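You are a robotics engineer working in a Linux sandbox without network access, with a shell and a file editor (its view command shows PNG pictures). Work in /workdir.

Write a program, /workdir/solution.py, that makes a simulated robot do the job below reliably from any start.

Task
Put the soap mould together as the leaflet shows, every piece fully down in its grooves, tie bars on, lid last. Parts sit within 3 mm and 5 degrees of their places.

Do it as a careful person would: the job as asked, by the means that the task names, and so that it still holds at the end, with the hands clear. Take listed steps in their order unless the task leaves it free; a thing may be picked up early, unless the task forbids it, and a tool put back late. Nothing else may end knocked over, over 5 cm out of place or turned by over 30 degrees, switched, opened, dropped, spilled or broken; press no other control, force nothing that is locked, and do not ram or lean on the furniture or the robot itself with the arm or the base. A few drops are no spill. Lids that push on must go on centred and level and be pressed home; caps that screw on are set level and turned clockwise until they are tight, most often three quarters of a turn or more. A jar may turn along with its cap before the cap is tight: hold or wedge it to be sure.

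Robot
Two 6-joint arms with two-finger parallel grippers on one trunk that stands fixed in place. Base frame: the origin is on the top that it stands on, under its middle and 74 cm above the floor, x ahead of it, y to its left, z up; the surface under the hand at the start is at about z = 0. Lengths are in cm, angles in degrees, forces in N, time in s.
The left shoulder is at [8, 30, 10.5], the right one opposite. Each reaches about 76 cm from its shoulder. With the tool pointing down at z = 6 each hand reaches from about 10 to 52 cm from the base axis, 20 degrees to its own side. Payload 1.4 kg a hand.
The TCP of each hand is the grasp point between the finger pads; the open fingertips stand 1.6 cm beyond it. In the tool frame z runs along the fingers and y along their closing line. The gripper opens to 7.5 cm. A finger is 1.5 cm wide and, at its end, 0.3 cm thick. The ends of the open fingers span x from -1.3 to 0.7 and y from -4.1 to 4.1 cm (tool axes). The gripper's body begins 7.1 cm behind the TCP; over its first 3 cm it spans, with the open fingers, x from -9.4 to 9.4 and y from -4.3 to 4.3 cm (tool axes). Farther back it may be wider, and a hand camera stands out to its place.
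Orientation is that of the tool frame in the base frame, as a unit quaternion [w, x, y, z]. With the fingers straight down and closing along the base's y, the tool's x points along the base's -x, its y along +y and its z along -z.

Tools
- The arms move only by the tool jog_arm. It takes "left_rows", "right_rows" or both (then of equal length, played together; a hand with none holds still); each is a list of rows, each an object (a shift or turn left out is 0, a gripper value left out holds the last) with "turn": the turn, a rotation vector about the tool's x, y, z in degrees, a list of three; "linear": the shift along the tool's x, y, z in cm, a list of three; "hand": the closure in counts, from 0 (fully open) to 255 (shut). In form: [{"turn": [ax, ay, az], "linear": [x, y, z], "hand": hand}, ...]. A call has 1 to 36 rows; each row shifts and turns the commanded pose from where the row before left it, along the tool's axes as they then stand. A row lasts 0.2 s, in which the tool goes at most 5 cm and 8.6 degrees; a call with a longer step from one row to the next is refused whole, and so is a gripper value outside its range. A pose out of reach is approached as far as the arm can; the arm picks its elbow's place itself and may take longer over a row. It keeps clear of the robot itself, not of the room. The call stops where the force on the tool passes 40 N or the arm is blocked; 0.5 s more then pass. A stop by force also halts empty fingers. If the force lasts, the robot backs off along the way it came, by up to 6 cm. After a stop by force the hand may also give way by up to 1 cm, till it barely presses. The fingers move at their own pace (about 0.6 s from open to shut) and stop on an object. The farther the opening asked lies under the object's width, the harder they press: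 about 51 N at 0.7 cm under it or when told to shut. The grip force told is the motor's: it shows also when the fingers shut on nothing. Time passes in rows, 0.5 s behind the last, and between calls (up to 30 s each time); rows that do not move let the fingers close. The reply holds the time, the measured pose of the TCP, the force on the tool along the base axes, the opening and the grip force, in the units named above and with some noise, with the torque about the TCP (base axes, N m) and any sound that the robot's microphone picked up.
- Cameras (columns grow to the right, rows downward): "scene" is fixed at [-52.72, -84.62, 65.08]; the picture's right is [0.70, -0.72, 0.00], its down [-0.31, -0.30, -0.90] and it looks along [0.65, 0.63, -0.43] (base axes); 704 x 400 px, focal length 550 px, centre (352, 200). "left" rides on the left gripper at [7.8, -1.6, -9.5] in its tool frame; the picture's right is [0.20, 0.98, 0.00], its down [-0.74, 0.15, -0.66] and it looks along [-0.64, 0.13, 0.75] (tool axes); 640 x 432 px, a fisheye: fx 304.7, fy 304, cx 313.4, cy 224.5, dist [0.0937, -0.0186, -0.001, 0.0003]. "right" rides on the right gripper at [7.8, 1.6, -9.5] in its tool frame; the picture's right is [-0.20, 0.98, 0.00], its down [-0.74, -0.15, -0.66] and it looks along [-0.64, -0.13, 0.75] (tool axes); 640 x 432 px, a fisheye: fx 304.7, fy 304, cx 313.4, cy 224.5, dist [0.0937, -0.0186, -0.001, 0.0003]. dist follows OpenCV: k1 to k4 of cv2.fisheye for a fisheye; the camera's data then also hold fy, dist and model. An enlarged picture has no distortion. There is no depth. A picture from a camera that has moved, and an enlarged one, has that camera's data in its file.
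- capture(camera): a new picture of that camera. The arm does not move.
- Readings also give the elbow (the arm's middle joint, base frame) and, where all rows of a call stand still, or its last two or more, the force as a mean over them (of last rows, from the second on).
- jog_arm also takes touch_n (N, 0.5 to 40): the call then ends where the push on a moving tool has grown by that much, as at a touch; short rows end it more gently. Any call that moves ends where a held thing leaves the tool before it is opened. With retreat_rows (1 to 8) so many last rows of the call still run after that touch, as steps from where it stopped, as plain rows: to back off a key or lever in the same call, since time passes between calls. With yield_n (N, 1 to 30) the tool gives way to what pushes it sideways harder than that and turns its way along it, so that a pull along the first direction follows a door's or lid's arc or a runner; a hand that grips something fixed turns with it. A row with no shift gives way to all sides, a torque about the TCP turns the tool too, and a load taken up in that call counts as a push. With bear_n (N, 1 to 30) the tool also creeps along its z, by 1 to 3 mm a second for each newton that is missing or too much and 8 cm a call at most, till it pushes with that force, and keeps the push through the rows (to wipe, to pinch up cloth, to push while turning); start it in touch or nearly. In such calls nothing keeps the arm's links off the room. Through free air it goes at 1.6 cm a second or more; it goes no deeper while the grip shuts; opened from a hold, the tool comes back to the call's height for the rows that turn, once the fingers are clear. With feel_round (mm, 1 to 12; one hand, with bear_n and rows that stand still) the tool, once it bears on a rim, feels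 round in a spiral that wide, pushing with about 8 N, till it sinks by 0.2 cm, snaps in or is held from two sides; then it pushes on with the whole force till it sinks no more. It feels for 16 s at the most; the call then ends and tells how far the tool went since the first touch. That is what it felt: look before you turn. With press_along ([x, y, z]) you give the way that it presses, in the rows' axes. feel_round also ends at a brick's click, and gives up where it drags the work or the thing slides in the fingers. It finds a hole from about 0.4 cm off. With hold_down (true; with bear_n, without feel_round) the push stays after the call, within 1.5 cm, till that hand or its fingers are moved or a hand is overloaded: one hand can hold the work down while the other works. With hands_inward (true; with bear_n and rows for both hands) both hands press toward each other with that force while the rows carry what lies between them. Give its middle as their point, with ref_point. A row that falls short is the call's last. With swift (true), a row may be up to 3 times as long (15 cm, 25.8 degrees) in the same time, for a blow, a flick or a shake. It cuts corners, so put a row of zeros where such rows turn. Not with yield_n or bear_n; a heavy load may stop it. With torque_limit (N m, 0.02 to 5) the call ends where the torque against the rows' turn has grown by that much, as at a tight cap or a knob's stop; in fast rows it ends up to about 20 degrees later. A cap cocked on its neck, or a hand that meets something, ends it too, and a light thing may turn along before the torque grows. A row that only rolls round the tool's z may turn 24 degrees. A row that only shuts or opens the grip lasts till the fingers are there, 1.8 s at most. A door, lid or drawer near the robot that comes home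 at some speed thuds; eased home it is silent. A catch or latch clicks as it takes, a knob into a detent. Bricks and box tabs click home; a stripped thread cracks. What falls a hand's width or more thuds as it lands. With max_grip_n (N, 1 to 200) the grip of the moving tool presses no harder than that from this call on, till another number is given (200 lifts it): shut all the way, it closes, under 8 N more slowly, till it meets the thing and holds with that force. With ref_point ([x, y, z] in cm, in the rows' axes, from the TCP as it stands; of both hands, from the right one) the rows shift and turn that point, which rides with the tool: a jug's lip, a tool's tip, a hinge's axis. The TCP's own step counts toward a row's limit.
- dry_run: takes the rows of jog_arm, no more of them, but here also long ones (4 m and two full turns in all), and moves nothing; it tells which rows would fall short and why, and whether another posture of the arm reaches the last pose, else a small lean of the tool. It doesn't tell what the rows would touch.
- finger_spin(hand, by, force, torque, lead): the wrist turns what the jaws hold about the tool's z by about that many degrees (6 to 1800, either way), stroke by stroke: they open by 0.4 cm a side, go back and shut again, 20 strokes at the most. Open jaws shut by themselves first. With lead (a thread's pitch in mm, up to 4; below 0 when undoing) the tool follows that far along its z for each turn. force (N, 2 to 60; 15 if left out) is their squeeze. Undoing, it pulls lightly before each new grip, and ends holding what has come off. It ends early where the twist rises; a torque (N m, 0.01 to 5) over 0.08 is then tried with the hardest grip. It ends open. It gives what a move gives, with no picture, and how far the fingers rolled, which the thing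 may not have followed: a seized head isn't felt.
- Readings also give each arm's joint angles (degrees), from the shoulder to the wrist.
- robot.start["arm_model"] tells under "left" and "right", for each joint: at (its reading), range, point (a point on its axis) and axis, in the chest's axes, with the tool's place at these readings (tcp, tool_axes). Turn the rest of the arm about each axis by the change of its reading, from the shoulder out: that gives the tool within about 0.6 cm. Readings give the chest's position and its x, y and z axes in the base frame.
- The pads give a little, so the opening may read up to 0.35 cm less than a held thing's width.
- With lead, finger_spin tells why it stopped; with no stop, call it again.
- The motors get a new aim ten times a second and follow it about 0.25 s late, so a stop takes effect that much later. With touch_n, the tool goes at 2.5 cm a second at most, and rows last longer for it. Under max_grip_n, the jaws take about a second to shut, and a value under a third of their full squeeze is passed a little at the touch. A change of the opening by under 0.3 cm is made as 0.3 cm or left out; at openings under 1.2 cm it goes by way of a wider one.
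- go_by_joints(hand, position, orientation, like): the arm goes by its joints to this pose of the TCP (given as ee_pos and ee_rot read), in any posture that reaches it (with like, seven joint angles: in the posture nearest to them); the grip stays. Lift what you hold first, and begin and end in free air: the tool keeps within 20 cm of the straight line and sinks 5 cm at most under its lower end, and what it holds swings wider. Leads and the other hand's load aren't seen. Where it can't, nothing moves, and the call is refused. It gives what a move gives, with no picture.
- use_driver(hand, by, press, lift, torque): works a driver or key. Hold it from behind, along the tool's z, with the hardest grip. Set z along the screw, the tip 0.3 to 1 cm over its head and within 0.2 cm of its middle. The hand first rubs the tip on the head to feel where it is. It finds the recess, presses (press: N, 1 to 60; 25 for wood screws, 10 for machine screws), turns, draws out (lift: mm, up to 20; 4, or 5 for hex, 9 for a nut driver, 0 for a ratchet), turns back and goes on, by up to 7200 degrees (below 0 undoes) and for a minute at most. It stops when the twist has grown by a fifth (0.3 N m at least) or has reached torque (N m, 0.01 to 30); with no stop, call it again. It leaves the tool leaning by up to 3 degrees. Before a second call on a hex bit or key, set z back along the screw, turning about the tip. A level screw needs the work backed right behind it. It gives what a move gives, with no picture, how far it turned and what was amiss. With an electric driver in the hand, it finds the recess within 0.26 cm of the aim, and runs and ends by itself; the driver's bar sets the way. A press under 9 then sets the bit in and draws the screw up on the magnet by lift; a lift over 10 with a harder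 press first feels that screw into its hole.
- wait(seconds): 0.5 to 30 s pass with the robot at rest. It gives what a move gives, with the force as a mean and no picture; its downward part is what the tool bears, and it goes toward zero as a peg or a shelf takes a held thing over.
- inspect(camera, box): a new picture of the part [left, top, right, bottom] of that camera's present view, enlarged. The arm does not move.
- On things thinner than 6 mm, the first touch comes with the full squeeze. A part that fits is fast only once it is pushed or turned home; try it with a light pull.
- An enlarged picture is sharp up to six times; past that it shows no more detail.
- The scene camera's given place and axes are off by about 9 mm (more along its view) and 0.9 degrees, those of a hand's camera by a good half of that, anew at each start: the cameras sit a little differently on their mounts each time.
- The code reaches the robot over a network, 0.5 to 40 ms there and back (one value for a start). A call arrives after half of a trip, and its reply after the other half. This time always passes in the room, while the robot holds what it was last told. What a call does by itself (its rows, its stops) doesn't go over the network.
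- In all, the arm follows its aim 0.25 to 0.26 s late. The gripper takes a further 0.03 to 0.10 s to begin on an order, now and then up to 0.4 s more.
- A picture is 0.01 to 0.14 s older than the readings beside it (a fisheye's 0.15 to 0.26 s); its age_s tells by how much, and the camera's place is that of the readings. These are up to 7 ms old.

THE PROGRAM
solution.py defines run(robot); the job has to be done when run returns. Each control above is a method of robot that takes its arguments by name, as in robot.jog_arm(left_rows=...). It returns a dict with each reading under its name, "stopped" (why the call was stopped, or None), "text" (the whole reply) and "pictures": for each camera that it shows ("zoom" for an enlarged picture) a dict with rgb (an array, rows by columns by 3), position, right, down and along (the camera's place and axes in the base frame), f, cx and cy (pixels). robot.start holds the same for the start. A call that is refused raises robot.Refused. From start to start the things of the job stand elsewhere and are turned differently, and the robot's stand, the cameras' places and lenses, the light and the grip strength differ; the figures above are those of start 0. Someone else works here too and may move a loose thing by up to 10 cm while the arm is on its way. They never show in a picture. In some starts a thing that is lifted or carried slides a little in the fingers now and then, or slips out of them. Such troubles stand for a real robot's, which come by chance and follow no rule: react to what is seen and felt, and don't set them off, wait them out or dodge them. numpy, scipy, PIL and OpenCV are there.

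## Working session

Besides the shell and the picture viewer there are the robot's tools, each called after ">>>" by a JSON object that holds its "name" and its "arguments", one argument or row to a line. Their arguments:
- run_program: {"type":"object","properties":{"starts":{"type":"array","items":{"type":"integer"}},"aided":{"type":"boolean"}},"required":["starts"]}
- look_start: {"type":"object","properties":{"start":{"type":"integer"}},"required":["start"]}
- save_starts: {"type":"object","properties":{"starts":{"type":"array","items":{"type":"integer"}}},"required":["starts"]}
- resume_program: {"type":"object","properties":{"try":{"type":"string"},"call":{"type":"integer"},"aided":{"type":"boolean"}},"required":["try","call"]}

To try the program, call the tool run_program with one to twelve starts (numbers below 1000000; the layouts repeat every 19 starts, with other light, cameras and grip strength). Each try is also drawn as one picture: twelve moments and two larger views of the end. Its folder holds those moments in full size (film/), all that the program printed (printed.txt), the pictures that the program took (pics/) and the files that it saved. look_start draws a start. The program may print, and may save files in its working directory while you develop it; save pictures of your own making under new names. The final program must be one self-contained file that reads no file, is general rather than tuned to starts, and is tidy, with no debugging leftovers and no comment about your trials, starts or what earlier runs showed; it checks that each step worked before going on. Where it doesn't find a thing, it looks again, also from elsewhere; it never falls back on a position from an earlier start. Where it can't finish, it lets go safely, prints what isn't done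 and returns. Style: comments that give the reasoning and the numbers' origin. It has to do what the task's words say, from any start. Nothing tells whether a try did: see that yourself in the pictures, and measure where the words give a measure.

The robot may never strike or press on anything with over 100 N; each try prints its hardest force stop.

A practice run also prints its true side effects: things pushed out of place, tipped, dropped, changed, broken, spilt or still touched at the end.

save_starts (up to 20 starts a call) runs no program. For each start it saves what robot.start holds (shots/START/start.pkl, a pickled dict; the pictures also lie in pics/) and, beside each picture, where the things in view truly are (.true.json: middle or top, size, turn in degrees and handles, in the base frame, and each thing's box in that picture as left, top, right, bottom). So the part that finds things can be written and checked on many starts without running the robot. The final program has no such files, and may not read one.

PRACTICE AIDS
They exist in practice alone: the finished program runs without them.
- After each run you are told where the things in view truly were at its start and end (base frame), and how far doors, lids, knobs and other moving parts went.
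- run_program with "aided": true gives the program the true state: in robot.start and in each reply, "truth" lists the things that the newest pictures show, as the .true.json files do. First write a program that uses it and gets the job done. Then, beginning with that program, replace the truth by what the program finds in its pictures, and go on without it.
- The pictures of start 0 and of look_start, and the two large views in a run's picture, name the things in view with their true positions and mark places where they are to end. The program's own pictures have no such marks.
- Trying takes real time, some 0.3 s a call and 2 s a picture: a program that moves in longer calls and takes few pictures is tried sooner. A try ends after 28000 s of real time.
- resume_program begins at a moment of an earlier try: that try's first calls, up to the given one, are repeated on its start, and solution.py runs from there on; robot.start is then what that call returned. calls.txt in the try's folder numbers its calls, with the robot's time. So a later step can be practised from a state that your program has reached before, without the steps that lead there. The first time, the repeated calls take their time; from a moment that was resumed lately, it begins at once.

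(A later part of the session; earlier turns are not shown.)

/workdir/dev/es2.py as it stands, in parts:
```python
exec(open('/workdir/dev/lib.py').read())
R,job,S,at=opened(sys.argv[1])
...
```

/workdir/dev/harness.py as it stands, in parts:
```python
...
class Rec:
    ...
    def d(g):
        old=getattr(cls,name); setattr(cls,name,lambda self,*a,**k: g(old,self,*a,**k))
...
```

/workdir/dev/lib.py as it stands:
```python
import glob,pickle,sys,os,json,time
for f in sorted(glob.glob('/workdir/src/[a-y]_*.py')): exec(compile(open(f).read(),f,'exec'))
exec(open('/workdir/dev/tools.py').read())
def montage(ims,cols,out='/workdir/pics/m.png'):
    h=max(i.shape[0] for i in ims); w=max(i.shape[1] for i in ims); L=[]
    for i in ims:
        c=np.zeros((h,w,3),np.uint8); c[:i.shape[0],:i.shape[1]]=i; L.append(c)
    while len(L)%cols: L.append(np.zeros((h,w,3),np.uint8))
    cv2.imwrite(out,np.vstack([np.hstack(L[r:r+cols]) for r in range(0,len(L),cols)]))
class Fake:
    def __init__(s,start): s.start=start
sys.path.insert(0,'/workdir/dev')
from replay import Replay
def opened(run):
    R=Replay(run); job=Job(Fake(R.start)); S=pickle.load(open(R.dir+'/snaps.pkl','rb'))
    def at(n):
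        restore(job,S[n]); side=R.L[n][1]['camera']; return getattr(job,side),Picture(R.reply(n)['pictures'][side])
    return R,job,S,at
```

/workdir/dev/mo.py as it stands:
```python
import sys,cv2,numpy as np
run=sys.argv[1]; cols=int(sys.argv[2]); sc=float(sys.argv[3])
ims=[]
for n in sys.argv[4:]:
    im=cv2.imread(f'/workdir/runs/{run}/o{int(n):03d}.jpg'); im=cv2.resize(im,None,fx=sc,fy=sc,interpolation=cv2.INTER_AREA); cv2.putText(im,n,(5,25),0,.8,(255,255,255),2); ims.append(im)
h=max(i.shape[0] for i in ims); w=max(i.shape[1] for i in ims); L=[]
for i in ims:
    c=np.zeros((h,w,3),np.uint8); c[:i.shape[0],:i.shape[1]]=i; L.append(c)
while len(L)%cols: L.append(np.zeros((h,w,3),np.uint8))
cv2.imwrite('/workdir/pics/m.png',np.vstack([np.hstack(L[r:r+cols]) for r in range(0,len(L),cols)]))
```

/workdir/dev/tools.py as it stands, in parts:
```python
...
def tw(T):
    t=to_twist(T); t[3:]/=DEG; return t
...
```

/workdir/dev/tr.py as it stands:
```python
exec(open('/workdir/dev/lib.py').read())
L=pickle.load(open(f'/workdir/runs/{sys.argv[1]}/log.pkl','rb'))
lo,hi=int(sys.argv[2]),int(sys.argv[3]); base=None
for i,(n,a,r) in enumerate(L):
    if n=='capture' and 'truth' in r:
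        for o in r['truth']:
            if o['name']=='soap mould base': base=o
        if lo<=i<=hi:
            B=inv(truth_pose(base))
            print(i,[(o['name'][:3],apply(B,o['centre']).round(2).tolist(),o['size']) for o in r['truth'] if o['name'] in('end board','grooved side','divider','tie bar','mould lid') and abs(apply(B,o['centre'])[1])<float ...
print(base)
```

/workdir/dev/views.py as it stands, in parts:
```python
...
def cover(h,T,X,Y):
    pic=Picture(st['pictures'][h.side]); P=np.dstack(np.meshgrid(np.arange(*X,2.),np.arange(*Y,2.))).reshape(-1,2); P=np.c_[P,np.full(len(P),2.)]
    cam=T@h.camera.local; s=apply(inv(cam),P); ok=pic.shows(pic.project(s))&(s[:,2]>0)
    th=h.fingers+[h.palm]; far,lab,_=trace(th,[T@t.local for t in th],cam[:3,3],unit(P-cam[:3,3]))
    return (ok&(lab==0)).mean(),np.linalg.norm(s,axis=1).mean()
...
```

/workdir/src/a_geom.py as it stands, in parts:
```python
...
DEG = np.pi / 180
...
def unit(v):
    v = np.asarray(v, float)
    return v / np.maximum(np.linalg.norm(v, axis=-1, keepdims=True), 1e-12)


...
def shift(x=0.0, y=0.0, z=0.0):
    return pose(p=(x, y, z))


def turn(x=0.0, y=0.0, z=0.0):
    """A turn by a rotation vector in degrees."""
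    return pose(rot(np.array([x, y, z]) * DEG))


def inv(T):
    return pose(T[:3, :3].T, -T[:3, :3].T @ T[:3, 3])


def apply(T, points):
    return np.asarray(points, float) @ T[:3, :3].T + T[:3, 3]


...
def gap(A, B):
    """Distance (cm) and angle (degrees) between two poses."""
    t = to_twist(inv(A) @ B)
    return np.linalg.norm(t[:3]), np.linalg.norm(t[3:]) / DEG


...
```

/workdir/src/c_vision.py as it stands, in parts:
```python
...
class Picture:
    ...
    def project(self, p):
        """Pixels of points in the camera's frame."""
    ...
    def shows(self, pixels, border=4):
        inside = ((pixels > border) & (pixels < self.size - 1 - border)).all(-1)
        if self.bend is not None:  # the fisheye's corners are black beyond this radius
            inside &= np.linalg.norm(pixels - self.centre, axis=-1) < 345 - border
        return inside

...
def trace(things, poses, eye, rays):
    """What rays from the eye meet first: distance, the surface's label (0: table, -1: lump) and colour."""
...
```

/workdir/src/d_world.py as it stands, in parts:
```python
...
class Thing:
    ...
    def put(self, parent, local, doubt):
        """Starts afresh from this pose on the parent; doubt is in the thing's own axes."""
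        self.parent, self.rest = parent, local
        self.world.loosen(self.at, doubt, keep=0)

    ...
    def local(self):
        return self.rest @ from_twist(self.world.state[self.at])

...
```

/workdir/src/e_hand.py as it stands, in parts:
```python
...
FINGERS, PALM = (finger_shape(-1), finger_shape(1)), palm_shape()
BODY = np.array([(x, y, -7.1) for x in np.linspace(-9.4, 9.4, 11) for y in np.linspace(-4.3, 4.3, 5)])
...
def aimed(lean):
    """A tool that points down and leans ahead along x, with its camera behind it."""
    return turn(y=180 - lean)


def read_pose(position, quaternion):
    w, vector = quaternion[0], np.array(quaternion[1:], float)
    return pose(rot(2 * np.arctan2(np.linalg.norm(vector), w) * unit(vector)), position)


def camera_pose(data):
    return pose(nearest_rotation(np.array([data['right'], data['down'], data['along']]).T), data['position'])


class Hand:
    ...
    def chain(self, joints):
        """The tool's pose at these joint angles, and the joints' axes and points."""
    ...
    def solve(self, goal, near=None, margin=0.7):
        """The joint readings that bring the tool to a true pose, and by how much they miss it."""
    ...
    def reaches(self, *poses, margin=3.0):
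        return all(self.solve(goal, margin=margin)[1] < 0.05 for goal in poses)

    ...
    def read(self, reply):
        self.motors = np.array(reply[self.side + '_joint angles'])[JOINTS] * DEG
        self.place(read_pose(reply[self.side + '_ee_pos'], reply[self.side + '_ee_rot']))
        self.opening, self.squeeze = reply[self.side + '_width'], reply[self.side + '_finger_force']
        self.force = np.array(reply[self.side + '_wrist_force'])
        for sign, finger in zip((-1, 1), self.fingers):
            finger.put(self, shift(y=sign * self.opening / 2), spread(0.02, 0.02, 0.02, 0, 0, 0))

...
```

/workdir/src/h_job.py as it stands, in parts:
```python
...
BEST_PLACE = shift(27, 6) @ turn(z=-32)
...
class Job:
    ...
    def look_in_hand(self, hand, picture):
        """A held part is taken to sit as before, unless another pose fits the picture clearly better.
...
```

```bash
cd /workdir; grep -n "^     look" runs/015_start22/note.txt | sed -n '/look 197/,/look 209/p' | cut -c1-150; ls runs/015_start22/o*.jpg | sed 's/.*o0*//;s/.jpg//' | tr '\n' ' '; python3 dev/mo.py 015_start22 2 1 201 278 246 118
```

```text
147:     look 197 right 0.93 433 inn [-0.04  0.   -0.   -0.07 -0.02 -0.  ] chi 2.1 
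150:     look 201 right 0.92 698 inn [-0.07 -0.02 -0.    0.   -0.01  0.  ] chi 3.3 
151:     look 204 right 0.87 643 inn [-0.07 -0.   -0.04  0.08  0.15  0.15] chi 2.5 
152:     look 206 right 0.91 723 inn [-0.07 -0.01 -0.04  0.09 -0.01  0.12] chi 3.1 
153:     look 208 right 0.88 491 inn [ 0.02 -0.03 -0.03 -0.03  0.04  0.01] chi 5.7 
156:     look 213 right 0.87 680 inn [-0.17 -0.21  0.01 -0.1  -0.02  0.09] chi 5.4 
157:     look 216 right 0.86 689 inn [-0.03  0.11 -0.09  0.09  0.02  0.07] chi 4.7 
161:     look 220 right 0.73 1176 inn [-0.07 -0.04 -0.01  0.02  0.09  0.3 ] chi 3.9 
163:     look 224 right 0.84 1155 inn [ 0.01  0.03  0.01 -0.04  0.01 -0.22] chi 4.8 
165:     look 233 right 0.83 1173 inn [ 0.03  0.02  0.02  0.06  0.25 -0.05] chi 3.1 
167:     look 241 right 0.84 1173 inn [-0.02 -0.01  0.01 -0.   -0.03 -0.09] chi 2.0 
171:     look 246 right 0.83 796 inn [ 0.01  0.   -0.02  0.03 -0.01 -0.08] chi 1.4 
175:     look 249 right 0.82 1022 inn [-0.1  -0.03  0.   -0.05 -0.1   0.12] chi 5.6 
178:     look 257 right 0.82 995 inn [-0.05  0.   -0.01 -0.03 -0.07 -0.09] chi 3.3 
180:     look 262 right 0.82 987 inn [ 0.03 -0.04 -0.11  0.01  0.04 -0.01] chi 4.5 
182:     look 270 right 0.82 978 inn [-0.08 -0.03 -0.03  0.09 -0.27 -0.01] chi 6.5 
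186:     look 278 right 0.90 725 inn [ 0.02  0.01  0.02 -0.02  0.17 -0.03] chi 2.5 
190:     look 281 right 0.92 453 inn [-0.04  0.06  0.04  0.1   0.02 -0.03] chi 4.1 
193:     look 285 right 0.93 725 inn [-0.05 -0.02  0.01 -0.07  0.16  0.03] chi 4.0 
194:     look 288 right 0.90 637 inn [-0.1  -0.03 -0.04  0.1   0.14  0.14] chi 2.7 
195:     look 290 right 0.93 692 inn [-0.05  0.03  0.01 -0.13 -0.01  0.14] chi 4.7 
196:     look 292 right 0.86 465 inn [-0.03 -0.05 -0.07  0.24  0.14 -0.07] chi 3.7 
199:     look 297 right 0.87 636 inn [-0.02  0.03 -0.04 -0.08  0.15  0.03] chi 2.1 
200:     look 299 right 0.88 633 inn [ 0.03 -0.03 -0.    0.06 -0.03 -0.06] chi 3.0 
204:     look 303 right 0.84 1124 inn [-0.21 -0.01  0.   -0.03  0.01  0.15] chi 4.4 
206:     look 307 right 0.84 1061 inn [-0.04 -0.02  0.01 -0.02  0.03  0.01] chi 2.3 
208:     look 316 right 0.84 1115 inn [ 0.06  0.02 -0.    0.03  0.12 -0.18] chi 3.6 
210:     look 322 right 0.84 1085 inn [-0.1  -0.05 -0.02 -0.02 -0.14  0.19] chi 5.2 
213:     look 330 right 0.85 762 inn [ 0.02  0.03  0.03  0.02  0.08 -0.08] chi 1.7 
217:     look 333 right 0.81 1003 inn [-0.08 -0.01 -0.01 -0.05 -0.08 -0.13] chi 5.3 
219:     look 341 right 0.82 982 inn [-0.06 -0.   -0.03  0.03 -0.12  0.05] chi 3.3 
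221:     look 349 right 0.82 974 inn [-0.05  0.01 -0.01 -0.04 -0.04 -0.01] chi 2.1 
223:     look 355 right 0.82 954 inn [-0.04 -0.    0.   -0.03 -0.08  0.04] chi 2.2 
226:     look 357 right 0.90 741 inn [ 0.05 -0.01  0.02  0.1   0.34 -0.16] chi 5.6 
230:     look 360 right 0.92 424 inn [-0.11  0.07  0.04 -0.03 -0.1   0.06] chi 5.1 
233:     look 364 right 0.93 694 inn [ 0.02 -0.09  0.07  0.04  0.18  0.01] chi 4.2 
3 5 8 10 11 14 16 18 22 26 28 32 39 43 47 49 51 55 58 60 62 67 70 72 79 82 88 94 96 98 102 106 108 110 115 118 121 125 133 141 149 151 158 160 162 165 169 172 174 176 180 183 187 189 192 194 197 201 204 206 208 213 216 220 224 233 241 246 249 257 262 270 278 281 285 288 290 292 297 299 303 307 316 322 330 333 341 349 355 357 360 364 
```

View /workdir/pics/m.png

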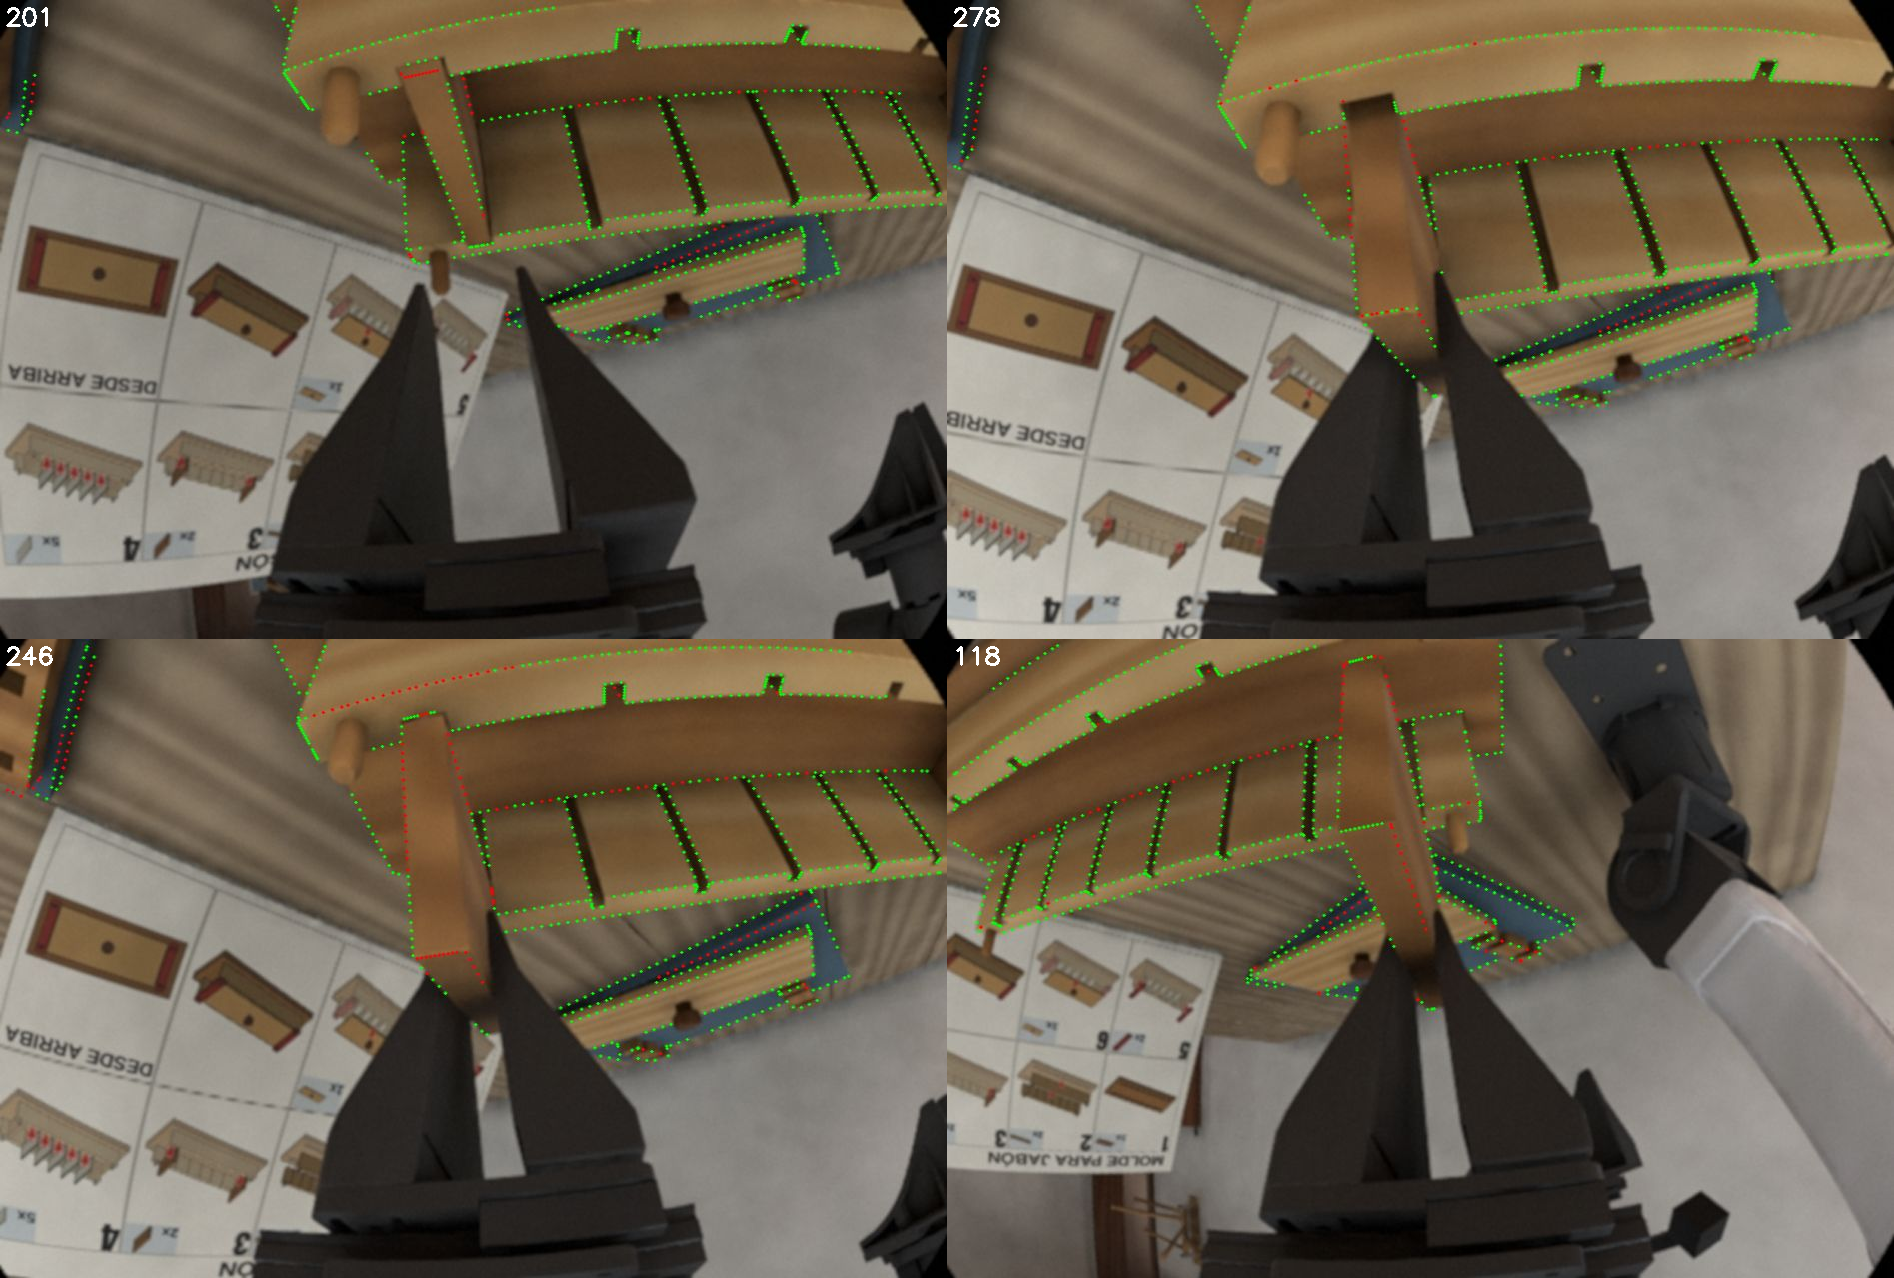

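```bash
cd /workdir; cat > dev/ih.py <<'E'
exec(open('/workdir/dev/lib.py').read())
# in-hand test: groups of (reference call, calls)
R,job,S,at=opened(sys.argv[1]); rng=np.random.default_rng(0); N=int(sys.argv[2])
for grp in sys.argv[3:]:
    ref,lo,hi=map(int,grp.split(','))
    h,p=at(ref); good=inv(h.camera.local)@h.held.local; i=h.held.at; cov=job.world.cover[i,i].copy(); E=[];E0=[]
    for n in [n for n in sorted(S) if lo<=n<=hi]:
        for k in range(N+1):
            h,p=at(n); part=h.held
            if not part: break
            true=h.camera.local@good; g=inv(true)[:3,3]
            slip=shift(*g)@shift(rng.normal()*.25,0,-rng.uniform(0,1.))@turn(y=rng.normal()*5)@shift(*-g) if k else np.eye(4)
            part.put(h,true@inv(slip),np.sqrt(np.diag(cov)))
            job.look_in_hand(h,p)
            e=tw(inv(true)@part.local)[[0,2,4]]; (E if k else E0).append(e)
            if not k and np.abs(e).max()>.1: print('  false',n,e)
            elif k and (np.abs(e)>[.25,.25,2]).any(): print('  miss',n,e,'slip',tw(slip)[[0,2,4]])
    E=np.array(E); print(grp,len(E0),len(E),'bad',(np.abs(E)>[.25,.25,2]).any(1).mean().round(2),'median',np.median(np.abs(E),0))
E
time python3 dev/ih.py 015_start22 2 125,118,165 187,180,197 224,213,281 | cut -c1-100 | tail -70
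```

```text
Traceback (most recent call last):
  File "/workdir/dev/ih.py", line 6, in <module>
    h,p=at(ref); good=inv(h.camera.local)@h.held.local; i=h.held.at; cov=job.world.cover[i,i].copy(); E=[];E0=[]
        ~~^^^^^
  File "<string>", line 17, in at
KeyError: 125

real	0m0.907s
user	0m1.153s
sys	0m0.062s
```

```bash
cd /workdir; sed -i 's/    h,p=at(ref);/    h,p=at(min(n for n in S if n>=ref));/' dev/ih.py; time python3 dev/ih.py 015_start22 2 125,118,165 187,180,197 224,213,281 | cut -c1-100 | tail -70
```

```text
  miss 118 [ 0.3   0.24 -3.2 ] slip [-0.31 -0.22  3.2 ]
  miss 124 [-0.28  0.13  0.63] slip [ 0.09 -0.07 -6.23]
  miss 124 [0.04 0.88 1.58] slip [-0.01 -0.88 -1.58]
  miss 132 [-0.46  0.21  1.18] slip [ 0.17 -0.43 -0.64]
  miss 132 [-0.46  0.21  1.18] slip [ 0.15 -0.65  1.76]
  miss 140 [-0.29  0.13  0.64] slip [ 0.63 -0.41 -3.72]
  miss 140 [-0.28  0.13  0.64] slip [-0.35 -0.67  1.1 ]
  false 158 [-0.26  0.13  0.55]
  miss 158 [-0.37  0.11  1.22] slip [ 0.19 -0.32  1.32]
  miss 158 [-0.33  0.18  0.63] slip [-1.12 -0.02  9.8 ]
  miss 160 [-0.28  0.8  -1.79] slip [ 0.26 -0.81  1.79]
  miss 160 [ 0.61  0.86 -3.28] slip [-0.65 -0.83  3.28]
  miss 162 [-0.52  0.29  3.31] slip [ 0.53 -0.26 -3.31]
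  miss 165 [ 1.02  0.18 -8.7 ] slip [-1.04 -0.02  8.7 ]
125,118,165 11 22 bad 0.59 median [0.28 0.13 0.64]
  miss 185 [ 0.06  0.5  -0.94] slip [-0.07 -0.5   0.94]
  miss 185 [-0.29  0.4   5.46] slip [ 0.33 -0.37 -5.46]
  false 189 [-0.21  0.05  0.7 ]
  miss 191 [-0.09  0.85  2.16] slip [ 0.12 -0.85 -2.16]
  miss 191 [ 0.63  0.21 -5.16] slip [-0.64 -0.15  5.16]
  miss 194 [-0.54  0.83  6.71] slip [ 0.63 -0.76 -6.71]
  miss 194 [ 0.72  0.87 -4.95] slip [-0.79 -0.8   4.95]
  miss 197 [-0.94  0.05 -0.69] slip [-0.43 -0.54  4.37]
  miss 197 [ 0.59  0.08 -3.11] slip [-0.6  -0.05  3.11]
187,180,197 7 14 bad 0.57 median [0.21 0.06 0.84]
  miss 218 [-0.37  0.08  0.33] slip [ 0.16 -0.56  0.38]
  miss 218 [-0.37  0.08  0.33] slip [-0.03 -0.85 -3.85]
  miss 222 [-0.85 -0.06  3.64] slip [-0.37 -0.57  1.34]
  miss 231 [-0.48  0.11  0.44] slip [ 0.1  -0.82 -0.07]
  miss 231 [-0.47  0.1   0.42] slip [-0.23 -0.39  5.75]
  miss 239 [-0.47 -0.26  4.3 ] slip [-0.74 -0.86  1.7 ]
  miss 239 [-0.5   0.12  0.4 ] slip [-0.06 -0.92  1.91]
  miss 248 [-0.27  0.25  4.25] slip [ 0.29 -0.23 -4.25]
  miss 248 [-0.49  0.09  7.43] slip [ 0.5  -0.03 -7.43]
  miss 256 [-0.47  0.09  0.53] slip [ 0.58 -0.31 -5.93]
  miss 256 [0.5  0.95 1.49] slip [-0.47 -0.96 -1.49]
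  miss 261 [ 0.85  0.42 -9.08] slip [-0.91 -0.28  9.08]
  miss 261 [-0.56  0.49  7.44] slip [ 0.61 -0.41 -7.44]
  miss 269 [ 0.01  0.34 -5.33] slip [-0.04 -0.33  5.33]
  miss 278 [-0.66  0.92  7.37] slip [ 0.77 -0.83 -7.37]
  miss 278 [-0.35  0.24  1.2 ] slip [ 0.36 -0.24 -1.2 ]
  false 281 [-0.57  0.18 -0.26]
  miss 281 [-0.56  0.18 -0.29] slip [-0.31 -0.73  3.07]
  miss 281 [-0.55  0.19 -0.36] slip [-0.27 -0.92  2.6 ]
224,213,281 13 26 bad 0.69 median [0.42 0.1  0.5 ]
real	0m10.263s
user	0m19.703s
sys	0m0.105s
```

```bash
cd /workdir; cat > dev/st.py <<'E'
exec(open('/workdir/dev/lib.py').read())
R,job,S,at=opened(sys.argv[1]); L=R.L; out=[]
for i in range(2,len(L)):
    if L[i][0]=='capture' and L[i-1][0]=='jog_arm':
        s=L[i][1]['camera']; h=getattr(job,s); r=L[i-1][2]
        A=read_pose(r[s+'_ee_pos'],r[s+'_ee_rot']); B=camera_pose(L[i][2]['pictures'][s])@inv(h.camera.rest)
        out.append((i,*gap(A,B)))
out=np.array(out); print(np.percentile(out[:,1:],[50,90,97,100],axis=0).T); print(out[out[:,1]>.05])
print([k for k in L[80][2]], [L[i][2]['clock'] for i in range(125,134)], [L[i][0] for i in range(125,134)])
h,p=at(max(S))
for hand,sg in ((job.left,1),(job.right,-1)):
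  for xy in ((22,30),(26,32),(20,34),(28,30),(16,36)):
    for z in (18,22):
        xy_=np.array(xy)*[1,sg]+[0,6*(sg<0)]; d=np.array([27,6])-xy_
        print(hand.side,xy_,z,[ (l,hand.solve(shift(*xy_,z)@turn(z=np.degrees(np.arctan2(d[1],d[0])))@aimed(l),margin=3)[0][3:].__mul__(1/DEG).round().tolist()) for l in (25,35,45) if hand.reaches(shift(*xy_,z)@turn(z=np.degrees(np.arctan2(d[1],d[0])))@aimed(l))])
print(job.left.limits/DEG)
E
python3 dev/st.py 015_start22
```

```text
[[0.06 0.08 0.09 0.1 ]
 [0.15 0.23 0.26 0.28]]
[[  3.     0.06   0.08]
 [  5.     0.06   0.17]
 [  8.     0.06   0.25]
 [ 14.     0.05   0.12]
 [ 16.     0.09   0.07]
 [ 18.     0.06   0.14]
 [ 39.     0.06   0.07]
 [ 67.     0.08   0.09]
 [ 88.     0.06   0.12]
 [106.     0.08   0.15]
 [108.     0.1    0.11]
 [110.     0.06   0.22]
 [115.     0.07   0.21]
 [118.     0.05   0.22]
 [120.     0.06   0.12]
 [132.     0.05   0.25]
 [140.     0.06   0.2 ]
 [149.     0.08   0.23]
 [158.     0.06   0.2 ]
 [160.     0.07   0.26]
 [162.     0.06   0.27]
 [169.     0.07   0.23]
 [172.     0.08   0.16]
 [174.     0.08   0.23]
 [176.     0.08   0.28]
 [180.     0.08   0.1 ]
 [183.     0.06   0.22]
 [185.     0.07   0.13]
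 [191.     0.07   0.12]
 [194.     0.06   0.2 ]
 [197.     0.07   0.16]
 [201.     0.07   0.16]
 [204.     0.06   0.25]
 [206.     0.07   0.16]
 [208.     0.06   0.17]
 [216.     0.06   0.2 ]
 [218.     0.07   0.23]
 [222.     0.08   0.14]
 [231.     0.05   0.12]
 [246.     0.06   0.17]
 [261.     0.06   0.2 ]
 [278.     0.07   0.14]
 [281.     0.07   0.19]
 [285.     0.06   0.14]
 [288.     0.05   0.24]
 [290.     0.06   0.18]
 [292.     0.07   0.12]
 [297.     0.07   0.2 ]
 [299.     0.06   0.23]
 [301.     0.07   0.15]
 [305.     0.07   0.17]
 [314.     0.07   0.09]
 [320.     0.07   0.15]
 [330.     0.07   0.14]
 [332.     0.09   0.14]
 [340.     0.07   0.13]
 [354.     0.07   0.18]
 [357.     0.07   0.23]
 [360.     0.09   0.09]
 [364.     0.06   0.22]]Traceback (most recent call last):
  File "/workdir/dev/st.py", line 9, in <module>
    print([k for k in L[80][2]], [L[i][2]['clock'] for i in range(125,134)], [L[i][0] for i in range(125,134)])
                                  ~~~~~~~^^^^^^^^^
KeyError: 'clock'
```

```bash
cd /workdir; sed -i '/^print(\[k for k in L\[80/d; s/; print(out\[out\[:,1\]>.05\])//' dev/st.py; python3 dev/st.py 015_start22; grep -n "look 1[234][0-9]" runs/015_start22/note.txt | cut -c1-140; python3 dev/tr.py 015_start22 120 141 9 | cut -c1-250; sed -n 124,136p runs/015_start22/calls.txt | cut -c1-150
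```

```text
[[0.06 0.08 0.09 0.1 ]
 [0.15 0.23 0.26 0.28]]
left [22 30] 18 []
left [22 30] 22 []
left [26 32] 18 []
left [26 32] 22 []
left [20 34] 18 []
left [20 34] 22 []
left [28 30] 18 []
left [28 30] 22 []
left [16 36] 18 []
left [16 36] 22 []
right [ 22 -24] 18 []
right [ 22 -24] 22 []
right [ 26 -26] 18 []
right [ 26 -26] 22 []
right [ 20 -28] 18 []
right [ 20 -28] 22 []
right [ 28 -24] 18 []
right [ 28 -24] 22 []
right [ 16 -30] 18 []
right [ 16 -30] 22 []
[[-148.  -88.    2.  -88.    2. -118.]
 [ 173.  118.  175.   88.  178.  118.]]
93:     look 121 right 0.84 917 inn [ 0.1  -0.09 -0.02  0.04 -0.24 -0.23] chi 4.5 
95:     look 125 right 0.84 923 inn [ 0.   -0.04  0.02  0.1  -0.03  0.  ] chi 3.6 
97:     look 133 right 0.75 924 inn [-0.06 -0.17  0.14  0.34 -0.19 -0.1 ] chi 7.0 
99:     look 141 right 0.84 928 inn [ 0.04  0.1  -0.1  -0.2   0.16 -0.02] chi 4.4 
102:     look 149 right 0.87 707 inn [-0.05  0.04 -0.03 -0.07 -0.04  0.03] chi 3.4 
120 [('gro', [-0.02, 4.89, 5.8], [33.0, 1.4, 9.2]), ('gro', [-0.07, -4.94, 5.8], [33.0, 1.4, 9.2]), ('end', [-13.24, 0.09, 12.3], [1.0, 9.6, 6.0])]
124 [('gro', [-0.02, 4.89, 5.8], [33.0, 1.4, 9.2]), ('gro', [-0.07, -4.94, 5.8], [33.0, 1.4, 9.2]), ('end', [-13.51, 0.16, 12.5], [1.0, 9.6, 6.0])]
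132 [('gro', [-0.02, 4.89, 5.8], [33.0, 1.4, 9.2]), ('gro', [-0.07, -4.94, 5.8], [33.0, 1.4, 9.2]), ('end', [-13.5, -0.06, 13.4], [1.0, 9.6, 6.0])]
140 [('gro', [-0.02, 4.89, 5.8], [33.0, 1.4, 9.2]), ('gro', [-0.07, -4.94, 5.8], [33.0, 1.4, 9.2]), ('end', [-13.5, -0.06, 12.5], [1.0, 9.6, 6.0])]
{'name': 'soap mould base', 'centre': [25.8, 6.7, 1.3], 'size': [37.0, 15.0, 2.6], 'yaw': -31.0, 'tilt': 0, 'foot_top_z': [0.0, 2.6]}
124 146.4 s capture
125 146.6 s inspect
126 147.7 s jog_arm
127 148.6 s jog_arm
128 149.6 s jog_arm
129 150.5 s jog_arm
130 151.4 s jog_arm
131 152.4 s jog_arm
132 152.4 s capture
133 152.6 s inspect
134 153.7 s jog_arm
135 154.6 s jog_arm
136 155.6 s jog_arm
```

```bash
cd /workdir; cat > dev/watch.py <<'E'
exec(open('/workdir/dev/lib.py').read())
R,job,S,at=opened('015_start22'); h,p=at(70); L=job.left
mount=L.camera.local
def blockers(op): 
    class T: pass
    out=[]
    for sh,ps in ((FINGERS[0],shift(y=-op/2)),(FINGERS[1],shift(y=op/2)),(PALM,np.eye(4))): t=T(); t.shape=sh; out.append((t,ps))
    return out
res=[]
places=[BEST_PLACE,shift(3,-5)@BEST_PLACE@turn(z=15),shift(-3,3)@BEST_PLACE@turn(z=-10)]
pts=np.array([(x,y,z) for x in (-15,-7,0,7,15) for y in (-5,5) for z in (8,12,17)])
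for op in (0,7.5):
 B=blockers(op)
 for b in range(-40,30,10):
  for r in (14,18,22,27):
   for z in (16,20,25):
    for lean in (10,20,30,45):
     for spin in range(-90,10,15):
      T=shift(8,30)@turn(z=b)@shift(r,0,z)@turn(y=-lean)@turn(z=spin)@aimed(0); C=T@mount; sc=[]
      for P in places:
        w=apply(P,pts); seen=apply(inv(C),w); ok=p.shows(p.project(seen),15)&(seen[:,2]>1)
        d=w-C[:3,3]; D=np.linalg.norm(d,axis=1)
        far=trace([t for t,_ in B],[T@q for _,q in B],C[:3,3],unit(d))[0]; ok&=far>D
        clear=apply(inv(P),apply(T,np.vstack([BODY,[[0,0,1.6]]])))[:,1].min()
        sc.append((ok.mean(),(np.abs(unit(d)@P[:3,0])/D).min()*30,clear,D.max()))
      sc=np.array(sc)
      if sc[:,0].min()>.85 and sc[:,2].min()>9: res.append((sc[:,1].min(),op,b,r,z,lean,spin,sc[:,0].min(),sc[:,2].min(),sc[:,3].max(),T))
res.sort(key=lambda r:-r[0]); k=0
for r in res:
    if L.reaches(r[-1]):
        print(np.array(r[:-1])); k+=1
        if k>25: break
E
time python3 dev/watch.py
```

```text
real	0m4.695s
user	0m4.936s
sys	0m0.068s
```

```bash
cd /workdir; sed -i 's/if sc\[:,0\].min()>.85 and sc\[:,2\].min()>9/if sc[:,0].min()>.7 and sc[:,2].min()>7/; s/res.sort(key=lambda r:-r\[0\])/print(len(res)); res.sort(key=lambda r:-r[0]*r[7]**2)/; s/(10,20,30,45)/(10,20,30,45,60)/' dev/watch.py; python3 dev/watch.py
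```

```text
23
[  0.17   0.   -10.    18.    20.    20.   -30.     0.77   8.86  51.08]
[  0.13   0.     0.    18.    25.    30.   -60.     0.77   7.49  56.05]
```

```bash
cd /workdir; python3 - <<'E'
s=open('dev/watch.py').read()
s=s.replace("range(-40,30,10)","range(-50,30,10)").replace("(14,18,22,27)","(8,12,16,20,25)").replace("(16,20,25)","(15,20,25,30,36)").replace("(10,20,30,45,60)","(10,20,30,45,60,75)").replace("(0,7.5)","(0,7.5)")
s=s.replace("clear=apply(inv(P),apply(T,np.vstack([BODY,[[0,0,1.6]]])))[:,1].min()","q=apply(inv(P),apply(T,np.vstack([BODY,[[0,0,1.6],[0,3.7,1.6],[0,-3.7,1.6]]]))); clear=np.linalg.norm(np.maximum(0,np.maximum([-20,-30,0]-q,q-[20,6,32])),axis=1).min()")
s=s.replace("sc[:,2].min()>7","sc[:,2].min()>5").replace("for spin in range(-90,10,15)","for spin in range(-75,10,15)")
open('dev/watch.py','w').write(s)
E
time python3 dev/watch.py
```

```text
213
real	0m14.732s
user	0m14.879s
sys	0m0.059s
```

```bash
cd /workdir; cat > dev/watch.py <<'E'
exec(open('/workdir/dev/lib.py').read())
R,job,S,at=opened('015_start22'); h,p=at(70); L=job.left
mount=L.camera.local
def blockers(op): 
    class T: pass
    out=[]
    for sh,ps in ((FINGERS[0],shift(y=-op/2)),(FINGERS[1],shift(y=op/2)),(PALM,np.eye(4))): t=T(); t.shape=sh; out.append((t,ps))
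    return out
res=[]
places=[BEST_PLACE,shift(3,-5)@BEST_PLACE@turn(z=15),shift(-3,3)@BEST_PLACE@turn(z=-10)]
pts=np.array([(x,y,z) for x in (-15,-7,0,7,15) for y in (-5,5) for z in (8,12,17)])
rng=np.random.default_rng(0); B=blockers(0); print(L.home/DEG)
for k in range(60000):
      j=rng.uniform([-50,-85,60,-20,10,-110],[60,40,170,83,170,110])*DEG
      T=L.chain(j)[0]; C=T@mount; sc=[]
      if T[2,3]<14 or T[2,3]>40 or unit([27,6,12]-C[:3,3])@C[:3,2]<.7 : continue
      for P in places:
        w=apply(P,pts); seen=apply(inv(C),w); ok=p.shows(p.project(seen),15)&(seen[:,2]>1)
        d=w-C[:3,3]; D=np.linalg.norm(d,axis=1)
        far=trace([t for t,_ in B],[T@q for _,q in B],C[:3,3],unit(d))[0]; ok&=far>D
        q=apply(inv(P),apply(T,np.vstack([BODY,[[0,0,1.6],[8,0,-11]]]))); clear=np.linalg.norm(np.maximum(0,np.maximum([-20,-30,0]-q,q-[20,6,32])),axis=1).min()
        sc.append((ok.mean(),(np.abs(unit(d)@P[:3,0])/D).min()*30,clear,D.max()))
      sc=np.array(sc)
      if sc[:,0].min()>.85 and sc[:,2].min()>5: res.append((sc[:,1].min(),sc[:,0].min(),sc[:,2].min(),sc[:,3].max(),*(j/DEG).round(),*T[:3,3].round(),*C[:3,3].round()))
res.sort(key=lambda r:-r[0]*r[1]**2); print(len(res))
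for r in res[:20]: print(np.array(r))
E
time python3 dev/watch.py
```

```text
[ 0.44 25.3  76.04 80.43 89.55  0.54]
47
[  0.38   1.     7.18  71.84  37.   -83.   106.    80.    55.    69.    -4.    21.    33.   -14.    27.    34.  ]
[  0.36   1.     7.17  71.65  54.   -70.    97.    80.    65.    62.    -1.    22.    36.   -11.    30.    37.  ]
[  0.38   0.97   5.4   68.65  39.   -62.   101.    73.    40.    50.    -1.    17.    37.    -9.    26.    38.  ]
[  0.38   0.97   6.01  67.27  23.   -68.    93.    78.    56.    52.     2.    18.    38.    -9.    23.    37.  ]
[  0.35   1.    13.57  77.54  34.   -80.    94.    83.    41.    60.   -10.    22.    36.   -19.    31.    35.  ]
[  0.38   0.93   6.37  66.61  58.   -64.    97.    70.    78.    60.     4.    19.    39.    -6.    25.    38.  ]
[  0.32   1.    16.14  81.06  55.   -81.    89.    80.    54.    70.    -9.    29.    39.   -17.    38.    37.  ]
[  0.34   0.93  11.97  77.27  29.   -73.    91.    81.    37.    70.    -8.    20.    40.   -18.    28.    40.  ]
[  0.38   0.87   6.18  66.22  34.   -68.   105.    62.    50.    58.     2.    16.    38.    -8.    23.    37.  ]
[  0.3    0.97   8.75  72.36  12.   -78.   100.    83.   101.   -70.     9.    37.    34.    -1.    44.    32.  ]
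[  0.37   0.87   9.21  71.66  43.   -81.   108.    61.    50.    63.    -4.    20.    38.   -12.    28.    35.  ]
[  0.34   0.9   14.96  76.76  49.   -75.    85.    83.    56.    47.    -7.    27.    39.   -15.    35.    35.  ]
[  0.31   0.87   5.28  69.61  16.   -73.   105.    82.   110.   -53.    12.    38.    31.     1.    43.    30.  ]
[  0.18   1.     6.53  61.99  56.   -56.    96.    70.    93.    88.    11.    17.    40.    -0.    18.    44.  ]
[   0.22    0.9     6.76   65.84   10.    -80.    104.     70.     63.   -100.     10.     26.     39.      7.     38.     39.  ]
[  0.17   0.9    7.03  65.19  38.   -56.    92.    81.   102.   -65.    18.    30.    37.    11.    41.    37.  ]
[  0.18   0.87   5.09  62.03  25.   -43.    97.    72.    36.    63.     9.    11.    39.    -0.    19.    44.  ]
[  0.12   1.     6.01  59.67  -3.   -54.    94.    78.    50.    73.    13.    16.    39.     2.    16.    44.  ]
[  0.15   0.87   7.02  65.79  50.   -70.   102.    70.   108.   -78.    17.    31.    38.    13.    43.    37.  ]
[  0.11   0.9    8.12  59.45 -25.   -23.   103.    82.    61.   -79.    27.    35.    22.    19.    43.    25.  ]
real	0m9.622s
user	0m9.878s
sys	0m0.059s
```

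```bash
cd /workdir; cat > dev/z1.py <<'E'
exec(open('/workdir/dev/lib.py').read())
R,job,S,at=opened('015_start22'); ims=[]
for n in (115,118,124,180,183,185,218,246):
    h,p=at(n); ims.append(cv2.resize(np.clip(p.rgb[20:290,230:380,::-1]*1.35,0,255).astype(np.uint8),None,fx=3,fy=3,interpolation=cv2.INTER_CUBIC))
montage(ims,4)
E
python3 dev/z1.py
```

```text
(no output)
```

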